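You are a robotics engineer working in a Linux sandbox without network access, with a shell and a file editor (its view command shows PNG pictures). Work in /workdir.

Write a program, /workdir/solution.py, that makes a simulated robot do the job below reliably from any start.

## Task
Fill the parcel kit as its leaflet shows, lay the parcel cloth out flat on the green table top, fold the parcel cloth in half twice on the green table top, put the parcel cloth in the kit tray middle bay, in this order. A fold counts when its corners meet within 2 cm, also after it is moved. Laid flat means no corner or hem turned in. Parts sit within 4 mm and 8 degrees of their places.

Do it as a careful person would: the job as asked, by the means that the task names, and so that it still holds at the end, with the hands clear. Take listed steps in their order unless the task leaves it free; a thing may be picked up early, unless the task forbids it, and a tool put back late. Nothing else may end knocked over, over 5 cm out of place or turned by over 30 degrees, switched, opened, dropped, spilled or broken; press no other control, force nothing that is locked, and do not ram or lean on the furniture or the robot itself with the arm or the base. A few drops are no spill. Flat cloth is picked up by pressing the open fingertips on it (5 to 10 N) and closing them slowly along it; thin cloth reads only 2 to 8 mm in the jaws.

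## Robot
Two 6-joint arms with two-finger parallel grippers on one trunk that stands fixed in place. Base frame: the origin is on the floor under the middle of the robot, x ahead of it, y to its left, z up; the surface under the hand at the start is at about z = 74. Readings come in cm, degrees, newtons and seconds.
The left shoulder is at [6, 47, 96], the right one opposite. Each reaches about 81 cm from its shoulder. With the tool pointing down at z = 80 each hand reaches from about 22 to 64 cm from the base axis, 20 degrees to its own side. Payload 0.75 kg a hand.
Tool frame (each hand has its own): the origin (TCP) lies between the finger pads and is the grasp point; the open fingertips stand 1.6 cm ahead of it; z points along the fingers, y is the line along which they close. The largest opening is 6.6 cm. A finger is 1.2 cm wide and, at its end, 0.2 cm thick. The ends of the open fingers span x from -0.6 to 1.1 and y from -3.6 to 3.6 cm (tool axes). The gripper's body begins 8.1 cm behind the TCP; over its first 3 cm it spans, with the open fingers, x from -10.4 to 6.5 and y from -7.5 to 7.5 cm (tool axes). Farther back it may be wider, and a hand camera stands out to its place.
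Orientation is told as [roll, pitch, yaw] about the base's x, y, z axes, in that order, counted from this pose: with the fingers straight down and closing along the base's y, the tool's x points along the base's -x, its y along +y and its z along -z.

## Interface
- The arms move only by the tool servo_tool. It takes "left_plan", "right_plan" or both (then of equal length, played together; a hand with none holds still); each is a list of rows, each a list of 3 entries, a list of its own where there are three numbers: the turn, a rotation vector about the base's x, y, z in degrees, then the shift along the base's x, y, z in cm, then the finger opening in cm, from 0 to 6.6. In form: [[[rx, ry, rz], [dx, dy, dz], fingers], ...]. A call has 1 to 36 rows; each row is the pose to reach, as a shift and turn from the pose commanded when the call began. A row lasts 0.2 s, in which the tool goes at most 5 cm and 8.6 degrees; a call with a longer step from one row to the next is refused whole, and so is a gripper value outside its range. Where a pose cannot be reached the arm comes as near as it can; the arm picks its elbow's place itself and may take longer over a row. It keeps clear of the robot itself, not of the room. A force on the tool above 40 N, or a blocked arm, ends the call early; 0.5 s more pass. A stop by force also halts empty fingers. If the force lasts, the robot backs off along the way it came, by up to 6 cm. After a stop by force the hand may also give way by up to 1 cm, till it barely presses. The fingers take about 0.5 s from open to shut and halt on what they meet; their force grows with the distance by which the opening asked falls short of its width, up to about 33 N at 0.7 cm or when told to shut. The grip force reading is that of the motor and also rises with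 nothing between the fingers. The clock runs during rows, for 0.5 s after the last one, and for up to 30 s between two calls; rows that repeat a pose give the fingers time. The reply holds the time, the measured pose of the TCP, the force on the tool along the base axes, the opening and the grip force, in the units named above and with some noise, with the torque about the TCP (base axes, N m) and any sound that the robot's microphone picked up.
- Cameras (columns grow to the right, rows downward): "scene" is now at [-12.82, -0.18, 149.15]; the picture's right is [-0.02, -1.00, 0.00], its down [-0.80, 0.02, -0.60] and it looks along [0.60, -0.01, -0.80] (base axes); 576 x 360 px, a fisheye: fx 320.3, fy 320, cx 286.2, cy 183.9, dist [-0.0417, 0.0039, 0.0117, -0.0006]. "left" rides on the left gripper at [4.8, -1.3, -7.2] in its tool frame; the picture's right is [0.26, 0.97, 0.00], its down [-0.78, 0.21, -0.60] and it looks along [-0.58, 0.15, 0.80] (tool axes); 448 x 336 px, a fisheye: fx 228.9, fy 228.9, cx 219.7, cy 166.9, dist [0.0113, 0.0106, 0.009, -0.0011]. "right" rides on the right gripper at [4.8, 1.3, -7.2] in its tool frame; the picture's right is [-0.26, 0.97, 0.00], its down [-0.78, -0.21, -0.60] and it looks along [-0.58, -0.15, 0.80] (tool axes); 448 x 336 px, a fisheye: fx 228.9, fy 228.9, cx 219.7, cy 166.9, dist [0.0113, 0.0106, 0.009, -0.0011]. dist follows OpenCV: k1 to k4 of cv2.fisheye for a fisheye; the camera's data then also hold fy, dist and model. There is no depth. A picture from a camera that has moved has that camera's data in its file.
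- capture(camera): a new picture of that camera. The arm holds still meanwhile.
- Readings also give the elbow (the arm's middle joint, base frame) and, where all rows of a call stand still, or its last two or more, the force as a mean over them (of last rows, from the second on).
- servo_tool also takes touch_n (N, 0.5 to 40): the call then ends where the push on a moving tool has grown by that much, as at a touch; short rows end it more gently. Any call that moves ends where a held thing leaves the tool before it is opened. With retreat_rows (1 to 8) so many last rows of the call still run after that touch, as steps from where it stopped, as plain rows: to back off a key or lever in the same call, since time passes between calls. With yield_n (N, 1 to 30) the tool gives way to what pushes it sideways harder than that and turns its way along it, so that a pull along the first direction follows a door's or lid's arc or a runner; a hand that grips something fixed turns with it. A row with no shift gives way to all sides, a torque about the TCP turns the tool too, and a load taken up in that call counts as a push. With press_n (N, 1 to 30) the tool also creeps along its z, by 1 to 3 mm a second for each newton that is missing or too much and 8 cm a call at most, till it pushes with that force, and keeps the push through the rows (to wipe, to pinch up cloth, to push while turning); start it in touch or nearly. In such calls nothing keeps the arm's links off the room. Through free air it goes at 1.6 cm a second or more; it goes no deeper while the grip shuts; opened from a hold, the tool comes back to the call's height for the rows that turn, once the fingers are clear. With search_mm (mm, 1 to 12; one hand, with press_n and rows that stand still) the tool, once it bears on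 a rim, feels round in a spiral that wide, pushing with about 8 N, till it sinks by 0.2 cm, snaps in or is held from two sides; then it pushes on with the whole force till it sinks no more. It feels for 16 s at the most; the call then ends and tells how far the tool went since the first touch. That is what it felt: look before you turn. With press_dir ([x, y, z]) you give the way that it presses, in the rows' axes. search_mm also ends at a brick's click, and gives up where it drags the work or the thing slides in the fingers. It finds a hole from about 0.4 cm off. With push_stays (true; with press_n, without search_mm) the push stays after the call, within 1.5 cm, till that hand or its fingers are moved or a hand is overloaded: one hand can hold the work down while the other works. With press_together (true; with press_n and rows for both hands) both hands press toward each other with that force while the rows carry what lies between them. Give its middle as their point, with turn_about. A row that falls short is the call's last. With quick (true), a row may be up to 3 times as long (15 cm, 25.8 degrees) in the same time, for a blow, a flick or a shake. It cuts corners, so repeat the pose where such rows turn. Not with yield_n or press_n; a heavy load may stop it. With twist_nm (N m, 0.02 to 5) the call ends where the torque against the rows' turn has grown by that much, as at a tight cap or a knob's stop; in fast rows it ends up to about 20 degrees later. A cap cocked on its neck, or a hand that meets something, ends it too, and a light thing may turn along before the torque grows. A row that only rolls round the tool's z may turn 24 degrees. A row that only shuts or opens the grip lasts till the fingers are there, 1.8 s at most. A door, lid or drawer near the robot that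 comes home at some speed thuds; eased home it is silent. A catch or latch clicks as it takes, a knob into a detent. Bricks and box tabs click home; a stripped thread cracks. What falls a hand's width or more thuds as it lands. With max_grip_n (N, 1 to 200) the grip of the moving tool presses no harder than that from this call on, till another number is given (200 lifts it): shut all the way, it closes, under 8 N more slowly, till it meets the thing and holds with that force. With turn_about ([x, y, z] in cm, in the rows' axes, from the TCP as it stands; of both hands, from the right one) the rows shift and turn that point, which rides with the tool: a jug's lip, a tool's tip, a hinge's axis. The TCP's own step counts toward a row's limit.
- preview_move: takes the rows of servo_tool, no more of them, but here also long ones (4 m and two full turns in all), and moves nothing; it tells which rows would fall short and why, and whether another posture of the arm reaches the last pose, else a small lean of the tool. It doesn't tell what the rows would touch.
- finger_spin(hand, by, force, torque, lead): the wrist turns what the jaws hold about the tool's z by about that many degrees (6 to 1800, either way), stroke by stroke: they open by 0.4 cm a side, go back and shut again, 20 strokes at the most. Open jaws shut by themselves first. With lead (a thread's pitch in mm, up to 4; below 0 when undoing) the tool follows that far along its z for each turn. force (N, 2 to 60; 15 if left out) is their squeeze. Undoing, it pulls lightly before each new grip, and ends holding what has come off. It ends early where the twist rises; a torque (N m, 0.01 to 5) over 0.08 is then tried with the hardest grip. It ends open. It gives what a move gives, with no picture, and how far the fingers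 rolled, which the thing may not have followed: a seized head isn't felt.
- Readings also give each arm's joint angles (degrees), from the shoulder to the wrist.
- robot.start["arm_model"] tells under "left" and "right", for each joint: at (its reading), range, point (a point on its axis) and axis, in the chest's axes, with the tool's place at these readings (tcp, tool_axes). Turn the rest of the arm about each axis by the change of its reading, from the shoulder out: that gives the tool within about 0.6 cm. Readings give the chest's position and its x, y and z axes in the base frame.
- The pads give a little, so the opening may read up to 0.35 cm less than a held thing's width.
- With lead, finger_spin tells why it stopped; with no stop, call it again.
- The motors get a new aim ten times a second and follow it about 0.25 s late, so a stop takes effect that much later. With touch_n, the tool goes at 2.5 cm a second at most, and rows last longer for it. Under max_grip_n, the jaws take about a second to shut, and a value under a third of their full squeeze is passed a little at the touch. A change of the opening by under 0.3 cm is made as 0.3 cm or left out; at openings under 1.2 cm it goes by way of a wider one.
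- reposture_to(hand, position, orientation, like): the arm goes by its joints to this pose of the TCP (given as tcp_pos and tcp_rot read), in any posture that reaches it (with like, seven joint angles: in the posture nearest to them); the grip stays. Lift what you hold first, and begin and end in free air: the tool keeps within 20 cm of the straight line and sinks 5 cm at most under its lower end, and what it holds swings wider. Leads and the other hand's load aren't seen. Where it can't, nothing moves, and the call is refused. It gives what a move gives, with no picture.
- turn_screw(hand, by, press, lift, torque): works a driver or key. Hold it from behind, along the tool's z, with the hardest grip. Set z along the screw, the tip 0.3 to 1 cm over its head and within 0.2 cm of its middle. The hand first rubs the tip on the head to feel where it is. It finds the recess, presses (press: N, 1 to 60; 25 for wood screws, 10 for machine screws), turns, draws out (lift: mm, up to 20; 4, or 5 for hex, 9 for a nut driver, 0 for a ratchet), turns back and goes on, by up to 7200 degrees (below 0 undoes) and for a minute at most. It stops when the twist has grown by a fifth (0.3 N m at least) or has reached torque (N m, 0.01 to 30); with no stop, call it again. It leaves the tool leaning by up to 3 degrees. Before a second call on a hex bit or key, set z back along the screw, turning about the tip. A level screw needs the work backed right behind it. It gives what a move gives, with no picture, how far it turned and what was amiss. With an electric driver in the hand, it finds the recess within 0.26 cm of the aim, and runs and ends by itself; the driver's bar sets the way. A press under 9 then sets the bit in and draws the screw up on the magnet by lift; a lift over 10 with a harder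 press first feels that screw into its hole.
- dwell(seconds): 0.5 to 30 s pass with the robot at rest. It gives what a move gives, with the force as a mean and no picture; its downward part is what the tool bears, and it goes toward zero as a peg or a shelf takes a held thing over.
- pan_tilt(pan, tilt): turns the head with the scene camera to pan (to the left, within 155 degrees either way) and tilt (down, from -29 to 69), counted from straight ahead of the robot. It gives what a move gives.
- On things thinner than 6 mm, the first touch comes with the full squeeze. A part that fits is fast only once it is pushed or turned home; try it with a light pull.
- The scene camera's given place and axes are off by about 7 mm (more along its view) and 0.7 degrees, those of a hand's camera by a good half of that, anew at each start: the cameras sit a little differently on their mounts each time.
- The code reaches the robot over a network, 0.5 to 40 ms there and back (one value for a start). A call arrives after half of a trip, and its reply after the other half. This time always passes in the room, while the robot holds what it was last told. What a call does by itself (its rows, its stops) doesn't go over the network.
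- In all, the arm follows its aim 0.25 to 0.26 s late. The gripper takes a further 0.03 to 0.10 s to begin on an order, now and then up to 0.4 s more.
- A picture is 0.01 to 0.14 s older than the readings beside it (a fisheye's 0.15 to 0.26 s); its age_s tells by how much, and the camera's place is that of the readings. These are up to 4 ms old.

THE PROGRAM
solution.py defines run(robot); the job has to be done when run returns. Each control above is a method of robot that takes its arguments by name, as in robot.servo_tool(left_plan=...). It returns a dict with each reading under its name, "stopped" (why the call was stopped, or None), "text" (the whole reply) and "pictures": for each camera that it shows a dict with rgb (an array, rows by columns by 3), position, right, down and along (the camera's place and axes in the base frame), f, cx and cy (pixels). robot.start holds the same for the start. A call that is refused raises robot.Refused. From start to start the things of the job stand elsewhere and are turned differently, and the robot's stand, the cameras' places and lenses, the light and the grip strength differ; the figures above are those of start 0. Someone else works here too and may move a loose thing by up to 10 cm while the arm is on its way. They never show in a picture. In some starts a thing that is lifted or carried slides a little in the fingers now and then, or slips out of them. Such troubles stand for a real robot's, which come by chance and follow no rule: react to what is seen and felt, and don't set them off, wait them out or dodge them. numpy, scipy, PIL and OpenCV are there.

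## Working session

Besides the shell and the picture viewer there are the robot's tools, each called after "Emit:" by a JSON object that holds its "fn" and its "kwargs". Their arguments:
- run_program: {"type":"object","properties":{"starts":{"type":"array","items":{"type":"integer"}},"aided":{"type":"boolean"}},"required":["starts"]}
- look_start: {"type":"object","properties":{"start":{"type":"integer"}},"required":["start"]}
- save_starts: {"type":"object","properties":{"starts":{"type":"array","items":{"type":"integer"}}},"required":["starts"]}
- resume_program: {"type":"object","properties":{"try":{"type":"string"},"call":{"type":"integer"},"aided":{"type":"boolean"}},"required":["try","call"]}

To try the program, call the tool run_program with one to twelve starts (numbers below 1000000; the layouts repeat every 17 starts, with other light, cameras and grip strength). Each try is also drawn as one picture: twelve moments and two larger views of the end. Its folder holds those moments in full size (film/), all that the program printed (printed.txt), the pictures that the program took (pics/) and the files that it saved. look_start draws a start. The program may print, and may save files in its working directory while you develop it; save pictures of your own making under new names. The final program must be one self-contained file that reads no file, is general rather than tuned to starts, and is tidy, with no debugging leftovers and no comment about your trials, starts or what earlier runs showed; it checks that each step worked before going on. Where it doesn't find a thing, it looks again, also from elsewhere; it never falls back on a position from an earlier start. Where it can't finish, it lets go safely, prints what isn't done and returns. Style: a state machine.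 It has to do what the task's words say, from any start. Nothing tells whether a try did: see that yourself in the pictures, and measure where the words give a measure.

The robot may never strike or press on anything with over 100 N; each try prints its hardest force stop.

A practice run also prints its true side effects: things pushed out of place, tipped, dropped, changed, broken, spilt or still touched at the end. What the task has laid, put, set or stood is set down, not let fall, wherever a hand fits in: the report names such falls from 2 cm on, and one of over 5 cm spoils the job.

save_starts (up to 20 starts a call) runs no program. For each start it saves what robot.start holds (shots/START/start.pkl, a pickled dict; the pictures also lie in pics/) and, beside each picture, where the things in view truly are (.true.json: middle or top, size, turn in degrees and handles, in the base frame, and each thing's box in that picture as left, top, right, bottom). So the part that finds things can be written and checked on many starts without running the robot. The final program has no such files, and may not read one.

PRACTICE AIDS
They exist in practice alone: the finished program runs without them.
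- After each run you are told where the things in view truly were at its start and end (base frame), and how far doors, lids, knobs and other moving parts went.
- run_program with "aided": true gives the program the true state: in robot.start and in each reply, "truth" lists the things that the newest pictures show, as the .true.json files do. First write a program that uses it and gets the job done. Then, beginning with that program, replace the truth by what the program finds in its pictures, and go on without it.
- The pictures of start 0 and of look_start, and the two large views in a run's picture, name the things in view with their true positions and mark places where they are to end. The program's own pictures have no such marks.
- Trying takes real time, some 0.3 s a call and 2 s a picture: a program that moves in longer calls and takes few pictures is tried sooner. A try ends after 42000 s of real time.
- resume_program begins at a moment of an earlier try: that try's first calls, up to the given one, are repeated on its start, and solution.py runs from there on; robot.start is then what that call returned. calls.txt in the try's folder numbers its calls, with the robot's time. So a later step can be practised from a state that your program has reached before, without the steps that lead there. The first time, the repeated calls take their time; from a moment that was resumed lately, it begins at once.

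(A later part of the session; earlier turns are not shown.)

```bash
cd /workdir; cat src/z_job.py; cat dev/e15.py; cat dev/dbg.py
```

```text
# ---------------------------------------------------------------- the job

class Job:
    """The state machine. Each state gives the name of the next one.

    It gives up after so many states without progress, or after so many seconds of real time.
    """

    PATIENCE = {"kit": 20, "cloth": 46}
    SECONDS = 9700

    def __init__(self, robot):
        self.rig = Rig(robot)
        self.finder = Finder(self.rig)
        self.kit = Kit(self.rig, self.finder)
        self.cloth = Cloth(self.rig, self.finder)
        self.calibrated = False
        self.views = []

    @property
    def carrier(self):
        return next((arm for arm in self.rig.arms[::-1] if arm.load), None)

    @property
    def progress(self):
        return sum(slot.thing is not None for slot in self.kit.slots) + self.cloth.stage

    def wake(self):
        rig = self.rig
        rig.call("pan_tilt", pan=-3, tilt=52)
        rig.must({arm: arm.line(arm.tcp, pose(pos(arm.tcp) * (0, 1, 0) + (28, 0, 106), DOWN)) for arm in rig.arms})
        rig.park(*rig.arms)
        return "calibrate"

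    def calibrate(self):
        self.finder.overview()
        snap('scene', self.finder.scene)  # DBG
        self.views = self.finder.calibrate()
        self.calibrated = True
        return "survey"

    def survey(self):
        self.finder.look_around(self.views)
        for t in self.finder.parts: log(t.shape.name, t.T, dbg.truth(t) if t.T is not None else '')  # DBG
        self.views = []
        return "take"

    def take(self):
        return self.kit.take() if self.kit.slot else "inspect"

    def pass_on(self):
        self.kit.pass_block()
        return "seat"

    def set_down(self):
        self.kit.set_down(self.carrier)
        return "take"

    def seat(self):
        self.kit.seat()
        return "take"

    def inspect(self):
        return self.cloth.inspect()

    def draw_out(self):
        return self.cloth.draw_out()

    def spread(self):
        return self.cloth.spread()

    def pull(self):
        return self.cloth.pull()

    def slant(self):
        return self.cloth.slant()

    def turn_over(self):
        return self.cloth.spread(-1)

    def wipe(self):
        return self.cloth.wipe()

    def fetch(self):
        return self.cloth.fetch()

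    def fold(self):
        return self.cloth.fold()

    def fold_over(self):
        return self.cloth.fold_over()

    def slide(self):
        return self.cloth.slide()

    def stow(self):
        return self.cloth.stow()

    def square(self):
        return self.cloth.square()

    def check(self):
        return self.cloth.check()

    def regain(self):
        """Lays down whatever of the cloth the hands still hold."""
        self.cloth.put_down()
        return "inspect"

    def recover(self):
        """Frees the hands, looks at everything anew, and goes back to the step that is due."""
        rig, finder, kit = self.rig, self.finder, self.kit
        for arm in rig.arms[::-1]:
            if arm.load and not holds(arm, arm.load.shape):
                if rig.other(arm).load is None:
                    arm.load.T = arm.tcp @ arm.held
                    finder.lose(arm.load)
                arm.load = None
        if rig.left.load and rig.right.load:
            kit.let_go(rig.left, OPEN, 8)
        for arm in rig.arms:
            if not arm.load and arm.grip < 1:
                rig.fingers({arm: OPEN})
            rig.rise(arm)
        if not self.calibrated:
            rig.park(*rig.arms)
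            return "calibrate"
        if not self.carrier:
            kit.check_slot()
        rig.park(*rig.arms)
        tray = finder.tray.T
        finder.refresh(finder.overview())
        snap('recover', finder.scene)  # DBG
        if not self.carrier:
            finder.look_around([finder.scene], (False, True))
            return "take"
        arm, thing = self.carrier, self.carrier.load
        moved = norm(pos(finder.tray.T) - pos(tray)) > 1
        crowded = kit.staging(arm, thing, arm.held, kit.free_spots(thing))[1] is None
        if thing.standing and thing.shape is kit.slot.shape and (moved or crowded):
            return "seat" if arm is rig.right else "pass on" if isinstance(thing.shape, Block) else "set down"
        return "set down"

    def give_up(self):
        """Puts down what the hands hold, and tells what is left to do."""
        left = [f"the {slot.shape.name} is not in its place" for slot in self.kit.slots if not slot.thing]
        print("Not done:", "; ".join(left + list(Cloth.DUTIES[self.cloth.stage:])))
        for arm in self.rig.arms[::-1]:
            if arm.load:
                self.kit.abandon(arm)
        if not self.kit.slot:
            self.cloth.put_down()
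        return "finish"

    def finish(self):
        for arm in self.rig.arms:
            self.rig.rise(arm)
        self.rig.park(*self.rig.arms)
        return "done"

    STATES = {"wake": wake, "calibrate": calibrate, "survey": survey, "take": take, "pass on": pass_on,
              "set down": set_down, "seat": seat, "recover": recover, "inspect": inspect, "draw out": draw_out,
              "pull": pull, "turn over": turn_over, "wipe": wipe, "spread": spread, "fetch": fetch,
              "slant": slant, "fold": fold, "fold over": fold_over, "slide": slide, "stow": stow, "square": square,
              "check": check, "regain": regain, "give up": give_up, "finish": finish}

    def run(self, state="wake"):
        best, idle, end = self.progress, 0, time.time() + self.SECONDS
        while state != "done":
            dbg.mark(self, state, globals())  # DBG
            try:
                state = self.STATES[state](self)
            except Retry as problem:
                print(f"{state}: {problem}")
                log('RETRY', problem)  # DBG
                state = {"give up": "finish", "finish": "done"}.get(state, "recover" if self.kit.slot else "regain")
            best, idle = max(best, self.progress), 0 if self.progress > best else idle + 1
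            tired = idle >= self.PATIENCE["kit" if self.kit.slot else "cloth"] or time.time() > end
            if tired and state not in ("square", "check", "give up", "finish", "done"):
                state = "give up"


def run(robot):
    if (again := dbg.resumed(robot, globals())): return again[0].run(again[1])  # DBG
    Job(robot).run()
# ---- dev: full aided run with variants
import os, time, traceback, json
def bias(job):
    A, B = [], []
    for t in job.finder.parts:
        c = [np.array(u['centre']) for u in dbg.STATE.get('truth') or [] if u['name'] == t.shape.name]
        if t.T is not None and c:
            c = min(c, key=lambda p: norm(p - t.middle))
            if norm(c - t.middle) < 2.5: A.append(c[:2]); B.append(t.middle[:2])
    if len(A) > 3:
        A, B = np.array(A), np.array(B); a, b = A - A.mean(0), B - B.mean(0)
        ang = np.degrees(np.arctan2((a[:, 0] * b[:, 1] - a[:, 1] * b[:, 0]).sum(), (a * b).sum()))
        R = turn(2, ang); dbg.BIAS[0] = pose(np.r_[B.mean(0), 0] - R @ np.r_[A.mean(0), 0], R); log('BIAS', len(A), ang, B.mean(0) - A.mean(0))
def ticket():
    "a number that no other start of this run has drawn"
    d = '/workdir/dev/tickets/' + os.path.basename(os.getcwd())[:3]; os.makedirs(d, exist_ok=True)
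    for k in range(99):
        try: os.close(os.open(f'{d}/{k}', os.O_CREAT | os.O_EXCL)); return k
        except FileExistsError: pass

def variant(k):
    return {'pin': (0.6, 0.35)[k % 2]}
def survey(job):
    n = job.survey(); bias(job); return n
CAP = 92
def run(robot):
    job, T0 = Job(robot), time.time()
    V = variant(ticket()); dbg.V.update({'quick': 1, 'keep': 1, 'go on': 1, 'trace': 1, 'veto': 0} | V); log('XP VARIANT', V)
    def wrap_state(name, f):
        def g(job):
            late = (time.time() - T0) / 60 - CAP
            if late > 0 and name not in ('finish', 'check', 'stow', 'square') or name in ('spread', 'turn over') and late > -12 or name in ('pull', 'wipe') and late > -3:
                log('TIME UP'); dbg.status('end'); return 'done'
            try:
                n = f(job); log('did', name, 'min', (time.time() - T0) / 60)
                return n
            except Retry:
                if name == 'check': log('XP failed', traceback.format_exc()[-200:]); return 'finish'
                raise
            except Exception as e:
                log('EXCEPTION', traceback.format_exc()); raise Retry('EXCEPTION ' + repr(e)[:80])
        return g
    Job.STATES = {k: wrap_state(k, f) for k, f in (Job.STATES | {'survey': survey}).items()}
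    Job.PATIENCE = {'kit': 14, 'cloth': 46}; job.run(); log('REAL MIN', (time.time() - T0) / 60, 'cpu', time.process_time())
import numpy as np, pickle, cv2, time, os
from PIL import Image
np.set_printoptions(suppress=True,linewidth=220,precision=2)
QUIET=[False]; ECHO=[False]; STATE={'t':0,'n':0}
def fmt(a):
    if isinstance(a,np.ndarray) and a.shape==(4,4):
        return 'P(%.2f %.2f %.2f|x %.1f|z %.3f %.3f %.3f)'%(*a[:3,3],np.degrees(np.arctan2(a[1,0],a[0,0])),*a[:3,2])
    if isinstance(a,(float,np.floating)): return '%.2f'%a
    if isinstance(a,(list,tuple)): return '('+' '.join(fmt(x) for x in a)+')'
    return str(a)
def log(*a):
    s='[%d %.0f] '%(STATE['n'],STATE['t'])+' '.join(fmt(x) for x in a)
    if ECHO[0]: print(s)
    elif not QUIET[0]:
        with open('log.txt','a') as f: f.write(s+'\n')
def keep(name,obj):
    if ECHO[0] or QUIET[0]: return
    os.makedirs('keep',exist_ok=True)
    pickle.dump(obj,open('keep/%s.pkl'%name,'wb'))
def overlay(view,items=(),z=1):
    im=view.rgb.copy(); im[view.hidden>0]=im[view.hidden>0]//2+np.uint8([0,0,50])
    im=cv2.resize(im,None,fx=z,fy=z,interpolation=cv2.INTER_CUBIC)
    for k,it in enumerate(items):
        P=it[0].edges(it[1],view.eye)[0] if isinstance(it,tuple) else np.reshape(it,(-1,3))
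        for u in (view.pixel(P)+.5)*z-.5: cv2.circle(im,(int(round(u[0])),int(round(u[1]))),1 if isinstance(it,tuple) else 2,[(0,255,255),(255,255,0),(255,0,255)][k%3],-1)
    return im
def snap(name,view,items=()):
    if ECHO[0] or QUIET[0]: return
    os.makedirs('dbg',exist_ok=True)
    im=view if isinstance(view,np.ndarray) else overlay(view,items,2)
    Image.fromarray(im).save('dbg/%04d_%s.jpg'%(STATE['n'],name.replace(' ','_')),quality=90)
def truth(thing):
    """the true entry nearest to a thing's supposed middle, as text"""
    try:
        T=thing.T;m=thing.middle if hasattr(thing.shape,'length') else T[:3,3]-T[:3,2]*thing.shape.half[2]
        t=min((t for t in STATE['truth'] if t['name']==thing.shape.name),key=lambda t:np.linalg.norm(t['centre']-m))
        return 'mine-true %s true %s yaw %s tilt %s'%((m-t['centre']).round(2),t['centre'],t.get('yaw'),t.get('tilt'))
    except Exception as e: return ''
def _shared(G): return {k:v for k,v in G.items() if k in ('TRAY','BLACK','PINK','REEL','BOTTLE','CANDLE','WAX','SEAL','LEAFLET')}
def checkpoint(job,state,G):
    if ECHO[0] or QUIET[0]: return
    ids={id(v):k for k,v in _shared(G).items()};ids[id(job.rig.robot)]='robot'
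    class P(pickle.Pickler):
        def persistent_id(s,o):
            if isinstance(o,type) and G.get(o.__name__) is o: return 'class '+o.__name__
            return ids.get(id(o))
        def reducer_override(s,o):
            if type(o).__name__=='View': return (object.__new__,(type(o),),dict(o.__dict__,maps=None))
            return NotImplemented
    os.makedirs('keep',exist_ok=True)
    P(open('keep/ck%04d.pkl'%STATE['n'],'wb'),2).dump((job,state,dict(STATE)))
def restore(path,robot,G):
    class U(pickle.Unpickler):
        def persistent_load(s,k): return robot if k=='robot' else G[k[6:]] if k.startswith('class ') else G[k]
    job,state,st=U(open(path,'rb')).load();STATE.update(st)
    import glob; fs=glob.glob(os.path.dirname(path)+'/view*.pkl')
    if fs: BIAS[0]=pickle.load(open(sorted(fs)[-1],'rb'))['bias']
    return job,state
def resumed(robot,G):
    """(job,state) if this run is a resume; dev/resume.json maps 'time' of the moment to a checkpoint"""
    import glob,json
    if robot.start.get('time',0)<1: return None
    best=None
    for d in open('/workdir/dev/resume.txt').read().split():
        for l in open(f'/workdir/runs/{d}/log.txt'):
            if ' CHECKPOINT ' in l:
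                w=l.split();k=w.index('CHECKPOINT');miss=abs(float(w[k+2])-robot.start['left_tcp_pos'][0])+abs(float(w[k+3])-robot.start['right_tcp_pos'][1])+abs(float(w[k+4])-robot.start['time'])/20
                if best is None or miss<=best[0]: best=(miss,f'/workdir/runs/{d}/keep/ck%04d.pkl'%int(w[k+1]))
    job,state=restore(best[1],robot,G);log('resumed',best)
    return job,state
def mark(job,state,G):
    log('STATE',state,'CHECKPOINT',STATE['n'],job.rig.left.fk(job.rig.left.q)[0,3],job.rig.right.fk(job.rig.right.q)[1,3],float(STATE['t']))
    checkpoint(job,state,G)
# ---- cloth
V={}; BIAS=[np.eye(4)]
def tc():
    return next((t for t in STATE.get('truth') or [] if t['name']=='parcel cloth'),None)
def own():
    t=tc(); return None if not t or 'own_corners' not in t else np.array(t['own_corners'])@BIAS[0][:3,:3].T+BIAS[0][:3,3]
def view(c,v,name='v'):
    if ECHO[0] or QUIET[0]: return
    name+='-'+(v.arm.name if v.arm else 'scene'); snap(name,v.rgb)
    if V.get('keep'): keep('view%04d_%s'%(STATE['n'],name),dict(rgb=v.rgb,lens=v.lens,frame=v.frame,hidden=v.hidden,reference=v.reference,arm=v.arm and v.arm.name,truth=STATE.get('truth') or [],tcps=[b.tcp for b in c.rig.arms],bias=BIAS[0],tray=c.rig.things[0].T,leaflet=c.rig.things[3].T))
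def status(name):
    C=own()
    if C is not None:
        D=np.linalg.norm(C[:,None]-C,axis=-1)
        log('TRUE',name,C.round(2).tolist(),'open',tc()['lies_open'],'top',tc()['top_z'],'d01 %.1f d32 %.1f d03 %.1f d12 %.1f max %.1f'%(D[0,1],D[3,2],D[0,3],D[1,2],D.max()))
def shots(c,name):
    if not V.get('shots'): return
    for a in [a for a in c.rig.arms if a.tcp[0,3]>18 and abs(a.tcp[1,3])<56][:2]+[None]*(name!='pinched'): view(c,c.rig.picture(a),name)
    status(name); log('widths',[a.width for a in c.rig.arms],[a.tcp[:3,3] for a in c.rig.arms])
def crease(c,across):
    C=own()
    if C is None: return ''
    out=[]
    for a,b in (c.rig.arms,c.rig.arms[::-1]):
        p,q=[x.tcp[:3,:3]@(.25,0,1.6)+x.tcp[:3,3] for x in (a,b)]; d=(C-p)@across; near=np.linalg.norm(C-p,axis=1)<np.linalg.norm(C-q,axis=1)
        out.append(d[near].round(2).tolist())
    return 'true offsets %s'%out
def outline(c,vs):
    status('look')
    if ECHO[0] or QUIET[0]: return
    o=c.outline; m=o.middle; H=27; st=H/195; g=np.arange(H,-H,-st)[:390]; P=np.stack(np.meshgrid(g+m[0],g+m[1],[74.15],indexing='ij'),-1)[:,:,0]; acc=0;w=0
    for v in vs:
        k=v.sees(P)*(1/np.linalg.norm(P-v.eye,axis=-1))**8; u=v.pixel(P).astype(np.float32); acc=acc+k[...,None]*cv2.remap(v.rgb,u[...,0],u[...,1],cv2.INTER_LINEAR); w=w+k
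    im=np.ascontiguousarray(np.uint8(acc/(w[...,None]+1e-40))); U=lambda p:(int(round((m[1]+H-p[1])/st)),int(round((m[0]+H-p[0])/st)))
    for p,s in zip(o.rim,o.sure): cv2.circle(im,U(p),0,(0,0,255) if s else (255,0,255))
    for k,p in enumerate(own() if own() is not None else []): cv2.circle(im,U(p),2,(255,0,0),-1); cv2.putText(im,str(k),U(p-(2,0,0)),0,.4,(255,0,0),1)
    for k in o.corners()[:6]:
        a=np.radians(k.inward); cv2.line(im,U(k.point),U(k.point+2.3*np.array([np.cos(a),np.sin(a),0])),(0,255,255),1); cv2.putText(im,'%d'%(100*k.score),U(k.point+(1,0,0)),0,.45,(255,255,0),1)
    cv2.putText(im,'%.0f %.0f'%tuple(m[:2]),(300,385),0,.45,(255,255,255),1); snap('top',im)
def behind(corner,folds,share):
    """the true verdict, where there is one"""
    C=own()
    if C is None or not V.get('true behind'): return share
    near=C[np.argsort(np.linalg.norm(C[:,:2]-corner[:2],axis=1))[:2*folds]]
    low=near[:,2].min()<75.6; log('true behind',low,near[:,2]); return float(low)
def quick(c,name,arm=None,corner=None):
    "perhaps one hand picture, and the true tips"
    if not V.get('quick'): return
    if arm: view(c,c.rig.picture(arm),name)
    C=own(); nm=np.linalg.norm
    if C is None: return
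    D=nm(C[:,None]-C,axis=-1); H=nm(C[:,None,:2]-C[:,:2],axis=-1); P=np.array([.25,0,1.6])
    near=[(a.name[0],k,t.round(1).tolist()) for a in c.rig.arms for k in range(4) for t in [a.tcp[:3,:3].T@(C[k]-a.tcp[:3,3])-P] if nm(t)<8 and a.width<3]
    log('XP',name,'spread %.1f (3d %.1f)'%(H.max(),D.max()),'rel',(C-np.r_[C[:,:2].mean(0),74]).round(1).tolist(),'mean',C.mean(0)[:2],*(['corner',corner[:2]] if corner is not None else []),*(['tool',near,[a.width for a in c.rig.arms]] if near else []))
    return H.max()
def scene(c,name):
    if V.get('quick'): view(c,c.rig.picture(),name); quick(c,name)
def trace(rig,name):
    C=own() if V.get('trace') and name=='servo_tool' and not (ECHO[0] or QUIET[0]) else None
    if C is not None:
        import json
        with open('trace.txt','a') as f: f.write(json.dumps([STATE['n'],C.round(2).tolist(),[(a.tcp[:3,:3]@(.25,0,1.6)+a.tcp[:3,3]).round(2).tolist()+[a.width] for a in rig.arms],tc()['lies_open']])+'\n')
RR=np.array([(-14.6,20.6),(14.6,20.6),(14.6,-20.6),(-14.6,-20.6)])
def errors(C):
    "how far each true corner lies inward of the best rectangle: (across, along)"
    best=None; C=C[:,:2]; norm=lambda a:np.linalg.norm(a,axis=-1)
    for M in (RR,RR*(1,-1)):
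        for drop in (None,0,1,2,3):
            k=[i for i in range(4) if i!=drop]; a=M[k]-M[k].mean(0); b=C[k]-C[k].mean(0)
            t=np.arctan2((a[:,0]*b[:,1]-a[:,1]*b[:,0]).sum(),(a*b).sum()); Q=np.array([[np.cos(t),-np.sin(t)],[np.sin(t),np.cos(t)]])
            d=((M-M[k].mean(0))@Q.T+C[k].mean(0)-C)@Q*np.sign(M); s=np.minimum(norm(d),1.2).sum()
            if best is None or s<best[0]: best=(s,d)
    return best[1]
def verdict(c,fault):
    C=own()
    if C is None or ECHO[0] or QUIET[0]: return fault
    if c.folds:
        log('XP verdict',c.folds,fault); quick(c,'looked')
        return None if V.get('go on') else fault
    e=errors(C); worst=np.linalg.norm(e,axis=1).max()
    log('XP verdict',0,fault,'| worst %.1f'%worst,e.round(1).tolist(),'z',(C[:,2]-74).round(1).tolist(),'open',tc()['lies_open'],c.remedies)
    if not fault and worst>V.get('worst',1.5) and V.get('veto',0)>0: V['veto']-=1; return 'VETO'
    return fault
```

```bash
cd /workdir; cat dev/t95.py; python3 dev/t95.py 2>&1 | tail -150; cat dev/vw.py; cat dev/r34.py
```

```text
# corner stack in the true tray frame through the tow
import sys,glob,json,pickle,re,numpy as np
from t60 import rows
np.set_printoptions(suppress=True,linewidth=250,precision=1,floatmode='fixed',sign=' ')
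for d in sorted(glob.glob('/workdir/runs/03[0-3]_start*')+glob.glob('/workdir/runs/029_start*')):
    run,s=d.split('/')[-1].split('_start')
    try: R=rows(run,s)
    except Exception: continue
    G={r[0]:r for r in R}
    if 's-opened' not in G: continue
    fs=sorted(glob.glob(d+'/keep/view*s-landed*.pkl'))
    v=pickle.load(open(fs[-1],'rb')); t=next(t for t in v['truth'] if t['name']=='kit tray')
    B=v['bias']; c=B[:3,:3]@t['centre']+B[:3,3]; a=np.radians(t['yaw'])+np.arctan2(B[1,0],B[0,0]); ax=np.array([np.cos(a),np.sin(a)])
    T=v['tray']; o=T[:2,0]*np.sign(T[0,0])
    k=[i for i,r in enumerate(R) if r[0]=='s-taken'][-1]
    print(run,s,R[k-1][2],'tray miss',(T[:2,3]-c[:2])@o, (c[:2]).round(1))
    for n in ('s-before','s-taken','s-landed','s-opened','b-jogged'):
        if n not in G: continue
        C=G[n][2][[1,0,3,2]]; D=np.linalg.norm(C[:,None]-C,axis=-1).max(); H=np.linalg.norm(C[:,None,:2]-C[:,:2],axis=-1).max()
        print('    %-9s'%n,'x',(C[:,:2]-c[:2])@o,'y',(C[:,:2]-c[:2])@(-o[1],o[0]),'z',C[:,2],'%.1f/%.1f'%(H,D))
029 123 0 ((right 5.00 0.90)) tray miss 0.10819875140664334 [ 39.0 -53.0]
    s-before  x [ 36.8  36.6  39.3  37.7] y [ 7.9  8.2  7.3  7.5] z [ 0.1  0.2  0.8  0.3] 2.8/2.9
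    s-taken   x [ 37.2  37.0  39.7  38.1] y [ 7.7  8.0  7.2  7.5] z [ 0.1  0.2  0.8  0.3] 2.9/3.0
    s-landed  x [ 11.4  11.3  12.4  10.4] y [ 7.4  7.6  6.9  7.4] z [ 0.5  0.6  2.4  0.9] 2.1/2.5
    s-opened  x [ 11.4  11.3  12.4  10.5] y [ 7.3  7.5  7.0  7.3] z [ 0.5  0.6  2.4  0.9] 1.9/2.4
    b-jogged  x [ 12.5  12.4  12.4  12.2] y [ 7.9  8.5  8.4  8.5] z [ 0.6  0.8  2.6  1.9] 0.7/2.1
029 124 0 ((right 5.00 0.76)) tray miss -0.03273915173187763 [ 33.8 -47.9]
    s-before  x [ 35.7  35.9  37.3  36.3] y [ 13.4  14.4  14.3  13.0] z [ 0.1  0.3  1.3  1.7] 1.9/2.2
    s-taken   x [ 36.2  36.4  37.8  36.4] y [ 12.8  13.8  13.7  12.6] z [ 0.1  0.3  1.3  1.8] 1.8/2.2
    s-landed  x [ 11.8  12.4  12.4  10.1] y [ 9.1  9.2  8.8  8.5] z [ 1.3  1.7  2.9  3.4] 2.4/3.0
    s-opened  x [ 11.8  12.4  12.4  10.1] y [ 9.1  9.2  8.8  8.5] z [ 1.2  1.7  2.9  3.4] 2.4/3.0
    b-jogged  x [ 13.1  13.1  13.1  12.0] y [ 10.6  10.6  10.3  10.5] z [ 0.5  0.7  3.0  4.1] 1.1/3.8
029 125 0 ((right 5.00 0.36)) tray miss 0.33617754640085673 [ 38.5 -42.8]
    s-before  x [ 37.2  37.2  38.4  37.2] y [ 7.8  8.5  7.9  7.1] z [ 0.3  0.5  1.3  1.4] 1.4/1.7
    s-taken   x [ 36.1  36.2  37.4  35.8] y [ 9.2  9.9  9.5  8.7] z [ 0.2  0.5  1.3  1.5] 1.8/1.8
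    s-landed  x [ 8.0  7.7  8.7  7.2] y [ 8.9  9.3  9.0  8.7] z [ 0.8  0.9  1.8  1.9] 1.5/1.5
    s-opened  x [ 8.1  7.8  8.8  7.2] y [ 8.9  9.3  9.0  8.7] z [ 0.8  0.8  1.8  1.9] 1.6/1.6
    b-jogged  x [ 11.3  10.9  12.4  10.7] y [ 9.3  9.3  9.3  9.3] z [ 0.6  0.9  1.7  1.7] 1.7/1.7
029 126 0 ((right 5.00 0.76)) tray miss 0.4585827753024318 [ 33.0 -38.2]
    s-before  x [ 34.9  34.6  39.8  38.5] y [ 8.1  9.2  6.9  6.6] z [ 0.1  0.5  1.2  1.5] 5.7/5.7
    s-taken   x [ 35.4  35.2  40.3  38.8] y [ 7.8  8.9  6.3  6.2] z [ 0.1  0.5  1.2  1.4] 5.7/5.8
    s-landed  x [  9.9  10.0  11.9  11.1] y [ 6.9  7.6  5.2  6.7] z [ 0.5  0.9  3.0  2.1] 3.1/3.7
    s-opened  x [  9.8   9.9  12.0  11.0] y [ 6.9  7.6  5.2  6.8] z [ 0.5  0.9  3.0  2.1] 3.2/3.8
    b-jogged  x [ 10.6  10.7  11.8  12.4] y [ 8.6  9.1  7.0  8.3] z [ 0.5  1.1  3.3  2.0] 2.3/3.4
029 127 0 ((right 5.00 0.76)) tray miss 0.28292984529267173 [ 37.8 -43.3]
    s-before  x [ 37.1  37.5  38.6  37.2] y [ 7.8  8.4  8.4  8.1] z [ 0.1  0.4  1.1  1.7] 1.6/1.9
    s-taken   x [ 37.9  38.2  39.3  36.9] y [ 8.0  8.6  8.6  9.2] z [ 0.1  0.4  1.1  1.7] 2.5/2.5
    s-landed  x [ 12.3  12.5  12.5   9.1] y [ 5.2  5.6  5.4  8.1] z [ 0.7  1.0  2.2  1.1] 4.3/4.5
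    s-opened  x [ 12.2  12.4  12.4   9.3] y [ 5.2  5.6  5.4  8.1] z [ 0.7  1.0  2.2  1.1] 4.2/4.3
    b-jogged  x [ 12.0  12.5  12.5  11.0] y [ 5.9  6.2  6.2  9.4] z [ 0.6  0.5  3.7  3.7] 3.6/4.8
029 129 0 ((right 5.00 0.99)) tray miss 0.8354127248662865 [ 32.8 -37.8]
    s-before  x [ 38.3  38.1  38.4  37.6] y [ 8.2  8.8  9.1  8.6] z [ 0.1  0.3  1.0  1.5] 0.9/1.6
    s-taken   x [ 38.2  38.2  38.4  37.3] y [ 8.5  9.2  9.4  9.0] z [ 0.1  0.4  1.1  1.5] 1.2/1.7
    s-landed  x [ 11.5  11.5  11.4   9.9] y [ 6.9  7.3  7.5  7.8] z [ 0.5  0.9  1.5  1.7] 1.9/2.3
    s-opened  x [ 11.5  11.5  11.4   9.9] y [ 6.9  7.4  7.5  7.8] z [ 0.5  0.9  1.5  1.7] 1.9/2.3
    b-jogged  x [ 12.6  12.6  11.8  11.3] y [ 8.1  8.8  8.7  9.1] z [ 0.5  1.0  4.1  3.4] 1.6/3.7
029 132 0 ((right 5.00 0.40)) tray miss 0.023055734720190187 [ 34.6 -47.6]
    s-before  x [ 37.0  36.1  37.8  36.3] y [ 7.8  8.7  8.2  8.4] z [ 0.1  0.2  0.7  0.8] 1.8/1.8
    s-taken   x [ 37.5  36.6  38.0  36.2] y [ 6.8  7.9  7.3  7.9] z [ 0.1  0.3  0.7  0.9] 1.9/1.9
    s-landed  x [ 11.6  10.0  10.3   8.4] y [ 5.5  6.6  6.5  7.1] z [ 0.5  0.9  1.3  1.1] 3.5/3.6
    s-opened  x [ 11.7  10.1  10.5   8.6] y [ 5.5  6.7  6.5  7.2] z [ 0.5  0.8  1.3  1.0] 3.5/3.5
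    b-jogged  x [ 12.4  12.0  12.4  10.8] y [ 7.0  9.1  8.9  9.3] z [ 0.5  0.9  1.4  1.3] 2.8/2.9
029 133 0 ((right 5.00 0.80)) tray miss 0.1218244419248891 [ 38.2 -43.4]
    s-before  x [ 36.9  36.8  38.2  37.3] y [ 7.9  8.6  8.2  7.7] z [ 0.1  0.3  1.0  1.6] 1.5/1.7
    s-taken   x [ 37.9  37.7  39.2  37.2] y [ 8.3  8.9  8.5  8.6] z [ 0.1  0.3  1.0  1.6] 2.0/2.1
    s-landed  x [ 11.8  11.8  12.3  10.2] y [ 7.5  7.9  7.4  7.7] z [ 0.5  0.7  1.5  2.2] 2.1/2.3
    s-opened  x [ 11.8  11.8  12.3  10.2] y [ 7.5  7.9  7.4  7.7] z [ 0.5  0.7  1.5  2.2] 2.1/2.3
    b-jogged  x [ 12.6  12.5  12.6  12.4] y [ 8.9  9.2  9.0  9.2] z [ 0.5  0.8  2.4  2.4] 0.4/1.9
031 136 0 ((right 5.00 0.39)) tray miss 0.39014065450336466 [ 33.2 -33.1]
    s-before  x [ 36.9  37.0  37.5  36.6] y [ 8.0  8.8  8.7  8.2] z [ 0.1  0.2  1.0  1.5] 1.0/1.5
    s-taken   x [ 36.2  36.3  36.7  35.6] y [ 8.0  8.9  8.7  8.4] z [ 0.1  0.3  1.1  1.5] 1.1/1.6
    s-landed  x [ 10.1  10.1  10.1   8.9] y [ 7.2  7.8  7.6  7.7] z [ 0.5  0.7  1.5  1.8] 1.3/1.8
    s-opened  x [ 10.1  10.1  10.1   8.9] y [ 7.2  7.8  7.6  7.7] z [ 0.5  0.7  1.5  1.8] 1.3/1.8
    b-jogged  x [ 12.6  12.6  12.9  11.6] y [ 7.4  8.1  7.3  8.0] z [ 0.5  0.7  3.5  3.2] 1.5/3.0
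031 137 0 ((right 5.00 0.28)) tray miss 0.29198716077717857 [ 39.8 -42.7]
    s-before  x [ 37.3  36.8  39.2  37.6] y [ 7.8  8.5  7.3  7.4] z [ 0.2  0.3  1.1  0.9] 2.6/2.8
    s-taken   x [ 37.3  36.7  39.2  37.3] y [ 7.7  8.4  7.2  7.5] z [ 0.2  0.3  1.1  0.9] 2.8/2.9
    s-landed  x [ 10.2   8.9  11.5   8.6] y [ 6.6  7.2  6.0  6.9] z [ 0.8  0.7  1.5  1.1] 3.0/3.1
    s-opened  x [ 10.2   9.0  11.5   8.8] y [ 6.6  7.2  6.0  6.9] z [ 0.8  0.8  1.5  1.1] 2.8/2.9
    b-jogged  x [ 12.4  11.9  12.5  11.9] y [ 6.6  7.2  5.7  6.9] z [ 0.8  0.9  2.3  2.0] 1.6/2.1
031 138 0 ((right 5.00 0.73)) tray miss 0.39620268695541605 [ 34.7 -37.6]
    s-before  x [ 37.2  36.8  39.1  38.0] y [ 7.4  8.2  7.3  7.5] z [ 0.1  0.1  1.3  1.1] 2.5/2.7
    s-taken   x [ 38.0  37.6  39.9  38.8] y [ 7.0  7.8  6.7  7.1] z [ 0.1  0.1  1.3  1.1] 2.5/2.8
    s-landed  x [ 10.4  10.1  12.3  10.3] y [ 7.2  7.7  6.9  7.7] z [ 0.5  0.6  1.7  1.9] 2.3/2.6
    s-opened  x [ 10.5  10.2  12.5  10.5] y [ 7.2  7.7  6.9  7.7] z [ 0.5  0.6  1.7  1.9] 2.4/2.6
    b-jogged  x [ 12.3  12.4  12.5  12.4] y [ 7.4  7.9  7.4  7.4] z [ 0.5  0.9  1.9  4.6] 0.5/4.1
031 139 0 ((right 5.00 0.30)) tray miss 0.1416637839259819 [ 33.4 -48.1]
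    s-before  x [ 37.3  37.0  39.2  37.7] y [ 7.7  8.3  7.0  7.1] z [ 0.1  0.3  0.9  0.7] 2.6/2.6
    s-taken   x [ 37.4  37.0  39.4  37.7] y [ 7.8  8.4  7.3  7.4] z [ 0.1  0.3  0.8  0.8] 2.6/2.7
    s-landed  x [  9.7   8.8  11.4   9.3] y [ 7.5  7.9  7.1  7.6] z [ 0.5  0.7  1.3  1.0] 2.8/2.8
    s-opened  x [  9.7   8.8  11.4   9.3] y [ 7.4  8.0  7.1  7.6] z [ 0.5  0.7  1.2  1.0] 2.8/2.8
    b-jogged  x [ 12.5  11.9  12.5  12.3] y [ 7.4  8.0  6.6  7.2] z [ 0.5  0.6  2.3  2.7] 1.5/2.3
031 141 0 ((right 5.00 0.34)) tray miss 0.33699396251444313 [ 33.8 -48.0]
    s-before  x [ 36.7  36.2  38.5  36.3] y [ 7.3  8.5  7.6  7.7] z [ 0.1  0.1  1.2  1.0] 2.5/2.7
    s-taken   x [ 37.0  36.5  38.7  36.5] y [ 7.2  8.4  7.5  7.6] z [ 0.1  0.1  1.3  1.0] 2.4/2.7
    s-landed  x [ 10.0   8.7  11.1   8.1] y [ 5.3  6.9  6.1  7.4] z [ 0.5  0.5  1.3  1.0] 3.3/3.3
    s-opened  x [ 10.0   8.7  11.1   8.1] y [ 5.3  6.9  6.1  7.4] z [ 0.5  0.5  1.3  1.0] 3.3/3.3
    b-jogged  x [ 12.6  12.0  12.6  12.0] y [ 5.3  6.9  5.8  7.3] z [ 0.5  0.5  2.6  1.9] 2.1/2.5
031 146 0 ((right 5.00 0.28)) tray miss 0.2443050120377836 [ 33.5 -37.9]
    s-before  x [ 36.8  35.9  39.3  37.3] y [ 7.5  8.2  7.1  7.2] z [ 0.2  0.2  0.7  1.5] 3.6/3.6
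    s-taken   x [ 38.0  37.2  40.3  37.4] y [ 7.5  8.1  7.3  7.8] z [ 0.2  0.3  0.7  1.6] 3.2/3.2
    s-landed  x [ 10.2   8.7  11.7   7.8] y [ 7.7  8.5  7.7  9.4] z [ 0.5  0.7  1.5  2.5] 4.3/4.4
    s-opened  x [ 10.2   8.7  11.7   7.8] y [ 7.7  8.5  7.7  9.4] z [ 0.5  0.7  1.5  2.5] 4.3/4.4
    b-jogged  x [ 12.6  11.8  12.5  11.1] y [ 7.5  8.3  7.3  9.3] z [ 0.6  0.7  2.3  2.4] 2.4/3.0
031 147 0 ((right 5.00 0.35)) tray miss 0.28165413454894167 [ 32.8 -43.0]
    s-before  x [ 37.6  36.8  39.5  37.7] y [ 7.4  8.7  7.8  8.1] z [ 0.1  0.3  0.8  1.0] 2.8/2.9
    s-taken   x [ 37.1  36.4  39.1  37.4] y [ 7.6  8.9  8.0  8.4] z [ 0.1  0.3  0.8  1.0] 2.8/2.9
    s-landed  x [  9.3   8.1  11.1   8.3] y [ 8.2  9.4  8.7  9.2] z [ 0.5  0.7  1.5  2.4] 3.1/3.2
    s-opened  x [  9.3   8.1  11.1   8.3] y [ 8.2  9.4  8.7  9.2] z [ 0.5  0.7  1.5  2.4] 3.1/3.2
    b-jogged  x [ 12.4  11.3  12.6  11.8] y [ 8.4  9.5  8.4  9.4] z [ 0.7  0.5  2.4  2.1] 1.7/2.6
031 165 0 ((right 5.00 0.38)) tray miss 0.32155608569000893 [ 38.6 -43.3]
    s-before  x [ 37.6  37.9  38.4  37.6] y [ 8.3  8.9  8.2  7.9] z [ 0.1  0.2  1.2  1.4] 1.0/1.6
    s-taken   x [ 36.8  37.1  37.5  36.7] y [ 8.6  9.1  8.5  8.2] z [ 0.1  0.2  1.2  1.4] 1.0/1.6
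    s-landed  x [ 9.9  9.1  9.7  8.7] y [ 8.5  9.0  8.4  8.0] z [ 0.7  0.6  1.7  1.9] 1.3/1.7
    s-opened  x [ 9.9  9.2  9.7  8.8] y [ 8.5  9.0  8.4  8.0] z [ 0.7  0.6  1.7  2.0] 1.2/1.8
    b-jogged  x [ 12.4  12.2  12.5  12.2] y [ 8.6  9.1  8.4  8.2] z [ 0.6  0.7  1.9  1.9] 0.9/1.5
032 179 0 ((right 5.00 0.36)) tray miss 0.20468193479795918 [ 38.6 -42.7]
    s-before  x [ 36.0  37.3  38.8  37.8] y [ 6.6  8.8  8.1  7.7] z [ 0.3  0.5  0.9  1.5] 3.1/3.1
    s-taken   x [ 35.9  37.1  38.6  37.5] y [ 6.9  9.2  8.4  8.1] z [ 0.3  0.5  0.8  1.5] 3.1/3.2
    s-landed  x [ 7.1  8.0  9.8  9.1] y [ 6.1  8.3  7.8  7.5] z [ 0.7  0.8  0.9  1.8] 3.2/3.2
    s-opened  x [ 7.1  8.0  9.8  9.1] y [ 6.1  8.3  7.8  7.5] z [ 0.7  0.8  0.9  1.8] 3.2/3.2
    b-jogged  x [  9.6  10.6  12.4  11.6] y [ 6.0  8.2  7.6  7.4] z [ 0.7  0.8  1.0  1.8] 3.2/3.2
032 182 0 ((right 5.00 0.40)) tray miss 0.456321944612537 [ 38.3 -43.4]
    s-before  x [ 37.1  37.1  38.3  36.8] y [ 9.0  9.2  8.4  8.2] z [ 0.1  0.7  0.8  1.6] 1.5/1.7
    s-taken   x [ 36.7  36.6  37.8  36.4] y [ 9.4  9.6  8.9  8.6] z [ 0.1  0.6  0.8  1.6] 1.4/1.7
    s-landed  x [ 9.5  8.1  9.6  8.3] y [ 8.4  9.3  8.6  8.5] z [ 0.5  1.0  1.3  2.0] 1.7/1.9
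    s-opened  x [ 9.5  8.1  9.7  8.4] y [ 8.4  9.3  8.6  8.5] z [ 0.5  1.0  1.3  2.0] 1.7/1.9
    b-jogged  x [ 12.2  10.8  12.4  11.1] y [ 8.0  9.1  8.2  8.3] z [ 0.5  1.0  1.2  2.0] 1.8/1.9
032 199 0 ((right 5.00 0.30)) tray miss 0.2795901387323802 [ 38.7 -43.2]
    s-before  x [ 37.4  37.6  38.4  37.5] y [ 8.2  9.0  9.0  8.5] z [ 0.1  0.3  1.1  1.5] 1.3/1.6
    s-taken   x [ 38.4  38.7  39.3  37.3] y [ 8.3  9.0  8.9  8.9] z [ 0.1  0.3  1.1  1.6] 2.0/2.1
    s-landed  x [ 11.2  11.2  11.3   8.5] y [ 5.8  6.4  6.2  7.5] z [ 0.6  0.8  1.7  1.9] 3.1/3.4
    s-opened  x [ 11.2  11.2  11.3   8.5] y [ 5.8  6.4  6.2  7.5] z [ 0.6  0.8  1.7  1.9] 3.1/3.4
    b-jogged  x [ 12.5  12.5  12.5  11.0] y [ 6.0  6.6  5.8  7.6] z [ 0.5  0.7  4.0  2.4] 2.4/3.5
# load kept views
import sys,pickle,glob; sys.path.insert(0,'/workdir/dev')
import dbg; dbg.QUIET[0]=True
import lib; from lib import *
from PIL import Image
def vload(f):
    d=pickle.load(open(f,'rb')); v=View.__new__(View); v.rgb,v.lens,v.frame,v.hidden,v.reference=[d[k] for k in ('rgb','lens','frame','hidden','reference')]; v.floor=0; v.maps=None; v.arm=None; v.d=d; v.n=int(f.split('view')[-1][:4]); v.name=f.split('/')[-1][9:-4]
    t=next((t for t in d['truth'] if t['name']=='parcel cloth'),None); v.t=t; v.own=apply(d['bias'],np.array(t['own_corners'])) if t and 'own_corners' in t else None
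    return v
def views(run,pat='*'): return [vload(f) for f in sorted(glob.glob(f'/workdir/runs/{run}/keep/view{pat}.pkl'))]
# raw views of run 034
from vw import *
import json,os
def pics(s,run='034'):
    return sorted(glob.glob(f'/workdir/runs/{run}_start{s}/pics/*.png'),key=lambda p:(int(os.path.basename(p).split('_')[0]),p))
def num(p): return int(os.path.basename(p).split('_')[0])
def raw(p,ref=None):
    d=json.load(open(p[:-3]+'json')); d['rgb']=np.array(Image.open(p).convert('RGB'))
    F=pose(np.array(d['position'],float),np.array([d['right'],d['down'],d['along']],float).T)
    d['dist']=np.array(d['dist']); v=View(d,F,ref); v.name=os.path.basename(p)[:-4]; v.path=p
    return v
def calls(s,run='034'):
    return [l.split() for l in open(f'/workdir/runs/{run}_start{s}/calls.txt')]
```

```bash
cd /workdir; sed -n 1,260p src/b_vision.py
```

```text
# ---------------------------------------------------------------- pictures

# Each material runs from a lit to a shaded end in (log R/G, log G/B, log G), all taken
# relative to the table top in the same picture; the last number is its spread in colour.
MATERIALS = {
    "table": ((0.00, 0.00, 0.15), (0.04, -0.01, -0.9), 0.050),
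    "black": ((0.37, -0.21, -0.5), (0.35, -0.17, -1.9), 0.055),
    "robot": ((0.36, -0.13, -0.6), (0.33, -0.05, -2.2), 0.055),
    "pink": ((0.63, -0.26, 0.35), (0.72, -0.27, -0.6), 0.045),
    "cavity": ((0.75, -0.28, -0.6), (0.95, -0.28, -1.5), 0.060),
    "wood": ((0.61, 0.17, 0.25), (0.72, 0.30, -0.9), 0.045),
    "thread": ((0.50, 0.12, 0.45), (0.50, 0.15, -0.5), 0.045),
    "amber": ((0.62, 0.50, 0.25), (0.70, 1.15, -0.4), 0.085),
    "cap": ((-0.20, 0.16, 0.25), (-0.42, 0.30, -0.5), 0.070),
    "white": ((0.35, -0.14, 0.90), (0.35, -0.12, -0.2), 0.030),
    "tinted": ((0.34, -0.05, 0.45), (0.28, 0.08, -0.35), 0.032),
    "cloth": ((0.41, -0.10, 0.70), (0.42, -0.05, -0.6), 0.030),
    "wax": ((0.85, -0.20, 0.05), (1.50, -0.03, -0.9), 0.085),
    "dark wax": ((1.08, -0.09, -1.1), (1.70, 0.05, -2.0), 0.110),
    "handle": ((0.62, -0.05, -0.5), (0.78, 0.12, -1.4), 0.075),
}
STAND = (np.array([-30.0, -59.0, 0.0]), np.array([17.9, 59.0, 83.7]))


class View:
    """A picture, the pose of its camera, and which pixels the robot itself hides."""

    def __init__(self, picture, frame, reference=None):
        self.lens = tuple(picture[k] for k in ("f", "fy", "cx", "cy", "dist"))
        self.frame = frame
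        self.rgb = np.asarray(picture["rgb"], np.uint8)
        self.hidden = np.zeros(self.rgb.shape[:2], np.uint8)
        self.arm = self.q = None
        self.floor = 0.0
        logs = self.logs().reshape(-1, 3)[::5]
        green = logs[(logs[:, 0] < -0.14) & (logs[:, 1] > 0.05) & (logs[:, 2] > 3.8)]
        if len(green) < 0.02 * len(logs) and reference is not None:
            self.reference = reference
        else:
            green = green[norm(green[:, :2] - np.median(green[:, :2], 0)) < 0.08]
            self.reference = np.median(green, 0)
        self.maps = None

    def logs(self):
        L = np.log(cv2.GaussianBlur(self.rgb.astype(np.float32), (0, 0), 0.7) + 4)
        return np.dstack([L[..., 0] - L[..., 1], L[..., 1] - L[..., 2], L[..., 1]])

    def share(self, *materials):
        """For each pixel, the chance that it shows one of these materials."""
        if self.maps is None:
            colour = self.logs() - self.reference.astype(np.float32)
            noise = 0.015 * np.exp(-np.minimum(colour[..., 2], 0))
            odds = {}
            for name, (lit, shaded, spread) in MATERIALS.items():
                scale = np.float32([1 / spread, 1 / spread, 1 / 0.16])
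                way = np.float32(np.subtract(shaded, lit)) * scale
                miss = (colour - np.float32(lit)) * scale
                miss -= np.clip(miss @ way / (way @ way), 0, 1)[..., None] * way
                widen = 1 + (noise / spread) ** 2
                square = (miss[..., 0] ** 2 + miss[..., 1] ** 2) / widen + miss[..., 2] ** 2
                odds[name] = (1 + square / 6) ** -4.5
            total = sum(odds.values()) + 0.004
            self.maps = {name: np.uint8(255 * value / total) for name, value in odds.items()}
        return sum(self.maps[name].astype(np.float32) for name in materials) / 255

    def covered(self):
        """For each pixel, how surely it shows something other than the green top; glare bleaches colours."""
        logs = self.logs()
        glare = np.clip((logs[..., 2] - 5.25) / 0.2, 0, 1)
        return np.clip((logs[..., 0] - np.float32(self.reference[0]) + 0.13 * glare - 0.15) / 0.2, 0, 1)

    @property
    def eye(self):
        return pos(self.frame)

    def pixel(self, points):
        local = (np.asarray(points) - self.eye) @ self.frame[:3, :3]
        f, fy, cx, cy, k = self.lens
        radius = norm(local[..., :2]) + 1e-9
        angle = np.minimum(np.arctan2(radius, local[..., 2]), 1.6)
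        a2 = angle * angle
        bent = angle * (1 + a2 * (k[0] + a2 * (k[1] + a2 * (k[2] + a2 * k[3])))) / radius
        return np.stack([cx + f * bent * local[..., 0], cy + fy * bent * local[..., 1]], -1)

    def hide(self, points, grow=0):
        """Marks the convex body with these corners as hidden."""
        a, b = np.triu_indices(len(points), 1)
        share = np.linspace(0, 1, 5)[:, None, None]
        pixels = self.pixel((points[a] * share + points[b] * (1 - share)).reshape(-1, 3))
        hull = cv2.convexHull(np.int32(pixels.round()))
        cv2.fillConvexPoly(self.hidden, hull, 1)
        if grow:
            cv2.polylines(self.hidden, [hull], True, 1, 2 * grow)

    def hide_fingers(self, T, opening):
        for finger in finger_points(opening, (TIP, -5, -7)):
            self.hide(apply(T, finger), 4)
        dark = cv2.morphologyEx(np.uint8(self.share("black", "robot") > 0.3), cv2.MORPH_OPEN, np.ones((3, 3)))
        self.hidden &= cv2.dilate(cv2.morphologyEx(dark, cv2.MORPH_CLOSE, np.ones((9, 9))), np.ones((7, 7)))

    def hide_balls(self, centres, radii):
        for (u, v), size in zip(self.pixel(centres), self.lens[0] * radii / norm(centres - self.eye)):
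            cv2.circle(self.hidden, (int(u), int(v)), int(size) + 2, 1, -1)

    def sees(self, points):
        u = self.pixel(points)
        height, width = self.hidden.shape
        inside = (u > 2).all(-1) & (u < (width - 3, height - 3)).all(-1)
        inside &= norm(u - self.lens[2:4]) < 1.08 * self.lens[0]
        rays = points - self.eye
        drop = np.clip((STAND[1][2] - self.eye[2]) / np.minimum(rays[..., 2], -1e-6), 0, 1)
        behind_stand = (drop < 1) & (self.eye[0] + drop * rays[..., 0] < STAND[1][0])
        inside &= points[..., 2] > self.floor
        return inside & ~behind_stand & (sample(self.hidden, u, cv2.INTER_NEAREST) == 0)


def sample(image, pixels, how=cv2.INTER_LINEAR):
    flat = np.float32(pixels).reshape(-1, 2)
    count = len(flat)
    flat = np.vstack([flat, np.zeros((1024 - count % 1024, 2), np.float32)]).reshape(-1, 1024, 2)
    values = cv2.remap(image, flat, None, how, borderMode=cv2.BORDER_REPLICATE)
    return values.reshape((-1,) + image.shape[2:])[:count].reshape(np.shape(pixels)[:-1] + image.shape[2:])


class Chart:
    """A grid over a level patch, rows along x and columns along y."""

    def __init__(self, low, high, step):
        self.low, self.step = np.array(low[:2], float), step
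        axes = [np.arange(a, b, step) for a, b in zip(low[:2], high[:2])]
        self.xy = mesh(*axes).reshape(len(axes[0]), len(axes[1]), 2)

    def draw(self, view, image, z):
        """The image as it lies at height z, and where the view sees it."""
        points = on_table(self.xy, z - TABLE)
        return sample(image, view.pixel(points)), view.sees(points)

    def place(self, cells):
        return self.low + self.step * np.asarray(cells, float)

    def cell(self, xy):
        return (np.asarray(xy)[..., :2] - self.low) / self.step


# ---------------------------------------------------------------- shapes

def box_distance(points, half):
    beyond = np.abs(points) - half
    return norm(np.maximum(beyond, 0)) + np.minimum(beyond.max(-1), 0)


def line_edge(a, b, outward, step=0.45):
    a, b = np.array([*a, 0.0]), np.array([*b, 0.0])
    count = max(2, int(norm(b - a) / step))
    points = a + (np.arange(count)[:, None] + 0.5) / count * (b - a)
    return np.hstack([points, np.tile(np.r_[unit(b - a), outward, 0], (count, 1))])


def box_edges(x, half_x, half_y, sense=1, trim=0.15):
    return ([line_edge((x - half_x + trim, s * half_y), (x + half_x - trim, s * half_y), (0, s * sense))
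             for s in (1, -1)]
            + [line_edge((x + s * half_x, trim - half_y), (x + s * half_x, half_y - trim), (s * sense, 0))
               for s in (1, -1)])


def ring(count):
    return turn(2, (np.arange(count) + 0.5) * 360 / count)[..., 0]


class Slab:
    """A thing known by its level top, in which its origin lies; x is its long axis."""

    def evidence(self, view, chart, z):
        values, seen = chart.draw(view, view.share(*self.materials), z)
        return np.float32((2 * values - 1) * seen)

    def search(self, views, low, high, z, yaws, count=3):
        """The likeliest level poses whose origin lies between low and high."""
        step = 0.35
        margin = round((norm(self.half[:2]) + 1.5) / step) * step
        chart = Chart(np.array(low[:2]) - margin, np.array(high[:2]) + margin + step, step)
        evidence = sum(self.evidence(view, chart, z) for view in views) / len(views)
        cells = Chart((-margin, -margin), (margin + step / 2,) * 2, step).xy
        found = []
        for yaw in yaws:
            pattern = np.float32(self.pattern(cells @ turn(2, yaw)[:2, :2]))
            scores = cv2.matchTemplate(evidence, pattern, cv2.TM_CCORR) / np.abs(pattern).sum()
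            for _ in range(count):
                _, score, _, (j, i) = cv2.minMaxLoc(scores)
                found.append((score, chart.place((i, j)) + margin, yaw))
                cv2.circle(scores, (j, i), 8, -1, -1)
        best = []
        for score, xy, yaw in sorted(found, key=lambda entry: -entry[0]):
            if all(norm(xy - b[1]) > 2.5 or abs(wrap(yaw - b[2], 180)) > 12 for b in best):
                best.append((score, xy, yaw))
        return [pose([*xy, z], turn(2, yaw)) for _, xy, yaw in best[:count]]

    def edges(self, T, eye):
        return apply(T, self.lines[:, :3]), self.lines[:, 3:6] @ T[:3, :3].T, self.lines[:, 6:] @ T[:3, :3].T

    def distance(self, points):
        return box_distance(points + self.half[2] * Z, self.half)

    def beside(self, T, spots):
        """How far these spots lie outside its outline."""
        return box_distance(apply(inv(T), on_table(spots))[..., :2], self.half[:2])


class Block(Slab):
    """A foam block; holes are (x, half width, whether square)."""

    half = np.array([12.4, 2.6, 2.0])
    top = TABLE + 4
    width, squeeze, give = 5.2, 7, 2.2
    skin = mesh(np.linspace(-12.4, 12.4, 13), (-2.6, 2.6), (-4.0, 0.0))

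    def __init__(self, name, materials, holes):
        self.name, self.materials, self.holes = name, materials, holes
        lines = box_edges(0, *self.half[:2])
        for x, size, square in holes:
            if square:
                lines += box_edges(x, size, size, -1, 0.0)
            else:
                radial = ring(int(15 * size))
                lines.append(np.hstack([x * X + size * radial, np.cross(Z, radial), -radial]))
        self.lines = np.vstack(lines)

    def squashed(self, width):
        """The block as it looks between fingers that read this width."""
        block, share = copy.copy(self), min(1.0, (width + 0.12) / self.width)
        block.lines, block.skin = self.lines * np.tile((1, share, 1), 3), self.skin * (1, share, 1)
        return block

    def pattern(self, xy):
        beyond = (np.abs(xy) - self.half[:2]).max(-1)
        weights = np.where(beyond < 0, 1.0, np.where(beyond < 1.2, -1.0, 0.0))
        for x, size, _ in self.holes:
            weights[norm(xy - (x, 0)) < size] = -1.0
        return weights

    def evidence(self, view, chart, z):
        if "black" not in self.materials:
            return super().evidence(view, chart, z)
        brightness = view.logs()[..., 2] - view.reference[2]
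        top = view.share(*self.materials) * np.clip((brightness + 1.25) / 0.3, 0.3, 1)
        values, seen = chart.draw(view, np.float32(top), z)
        return np.float32((2 * values - 1) * seen)

    def respond(self, view, T, profile, width):
        """How much each place along each profile looks like the rim of the top face."""
        inner = apply(T, self.lines[:, :3] - 0.35 * self.lines[:, 6:])
        seen = view.sees(inner)
        own = sample(view.share(*self.materials), view.pixel(inner))
        colours = np.log(sample(view.rgb, view.pixel(inner)) + 8.0)
        if (seen & (own > 0.3)).sum() < 10:
            return np.zeros(profile(0).shape[:2])
        top = np.median(colours[seen & (own > 0.3)], 0)
        miss = np.log((profile(-3) + profile(-4) + profile(-5)) / 3 + 8) - top
        shade = miss.mean(-1)
        alike = np.exp(-0.5 * ((shade / 0.27) ** 2 + (norm(miss - shade[..., None]) / 0.09) ** 2))
```

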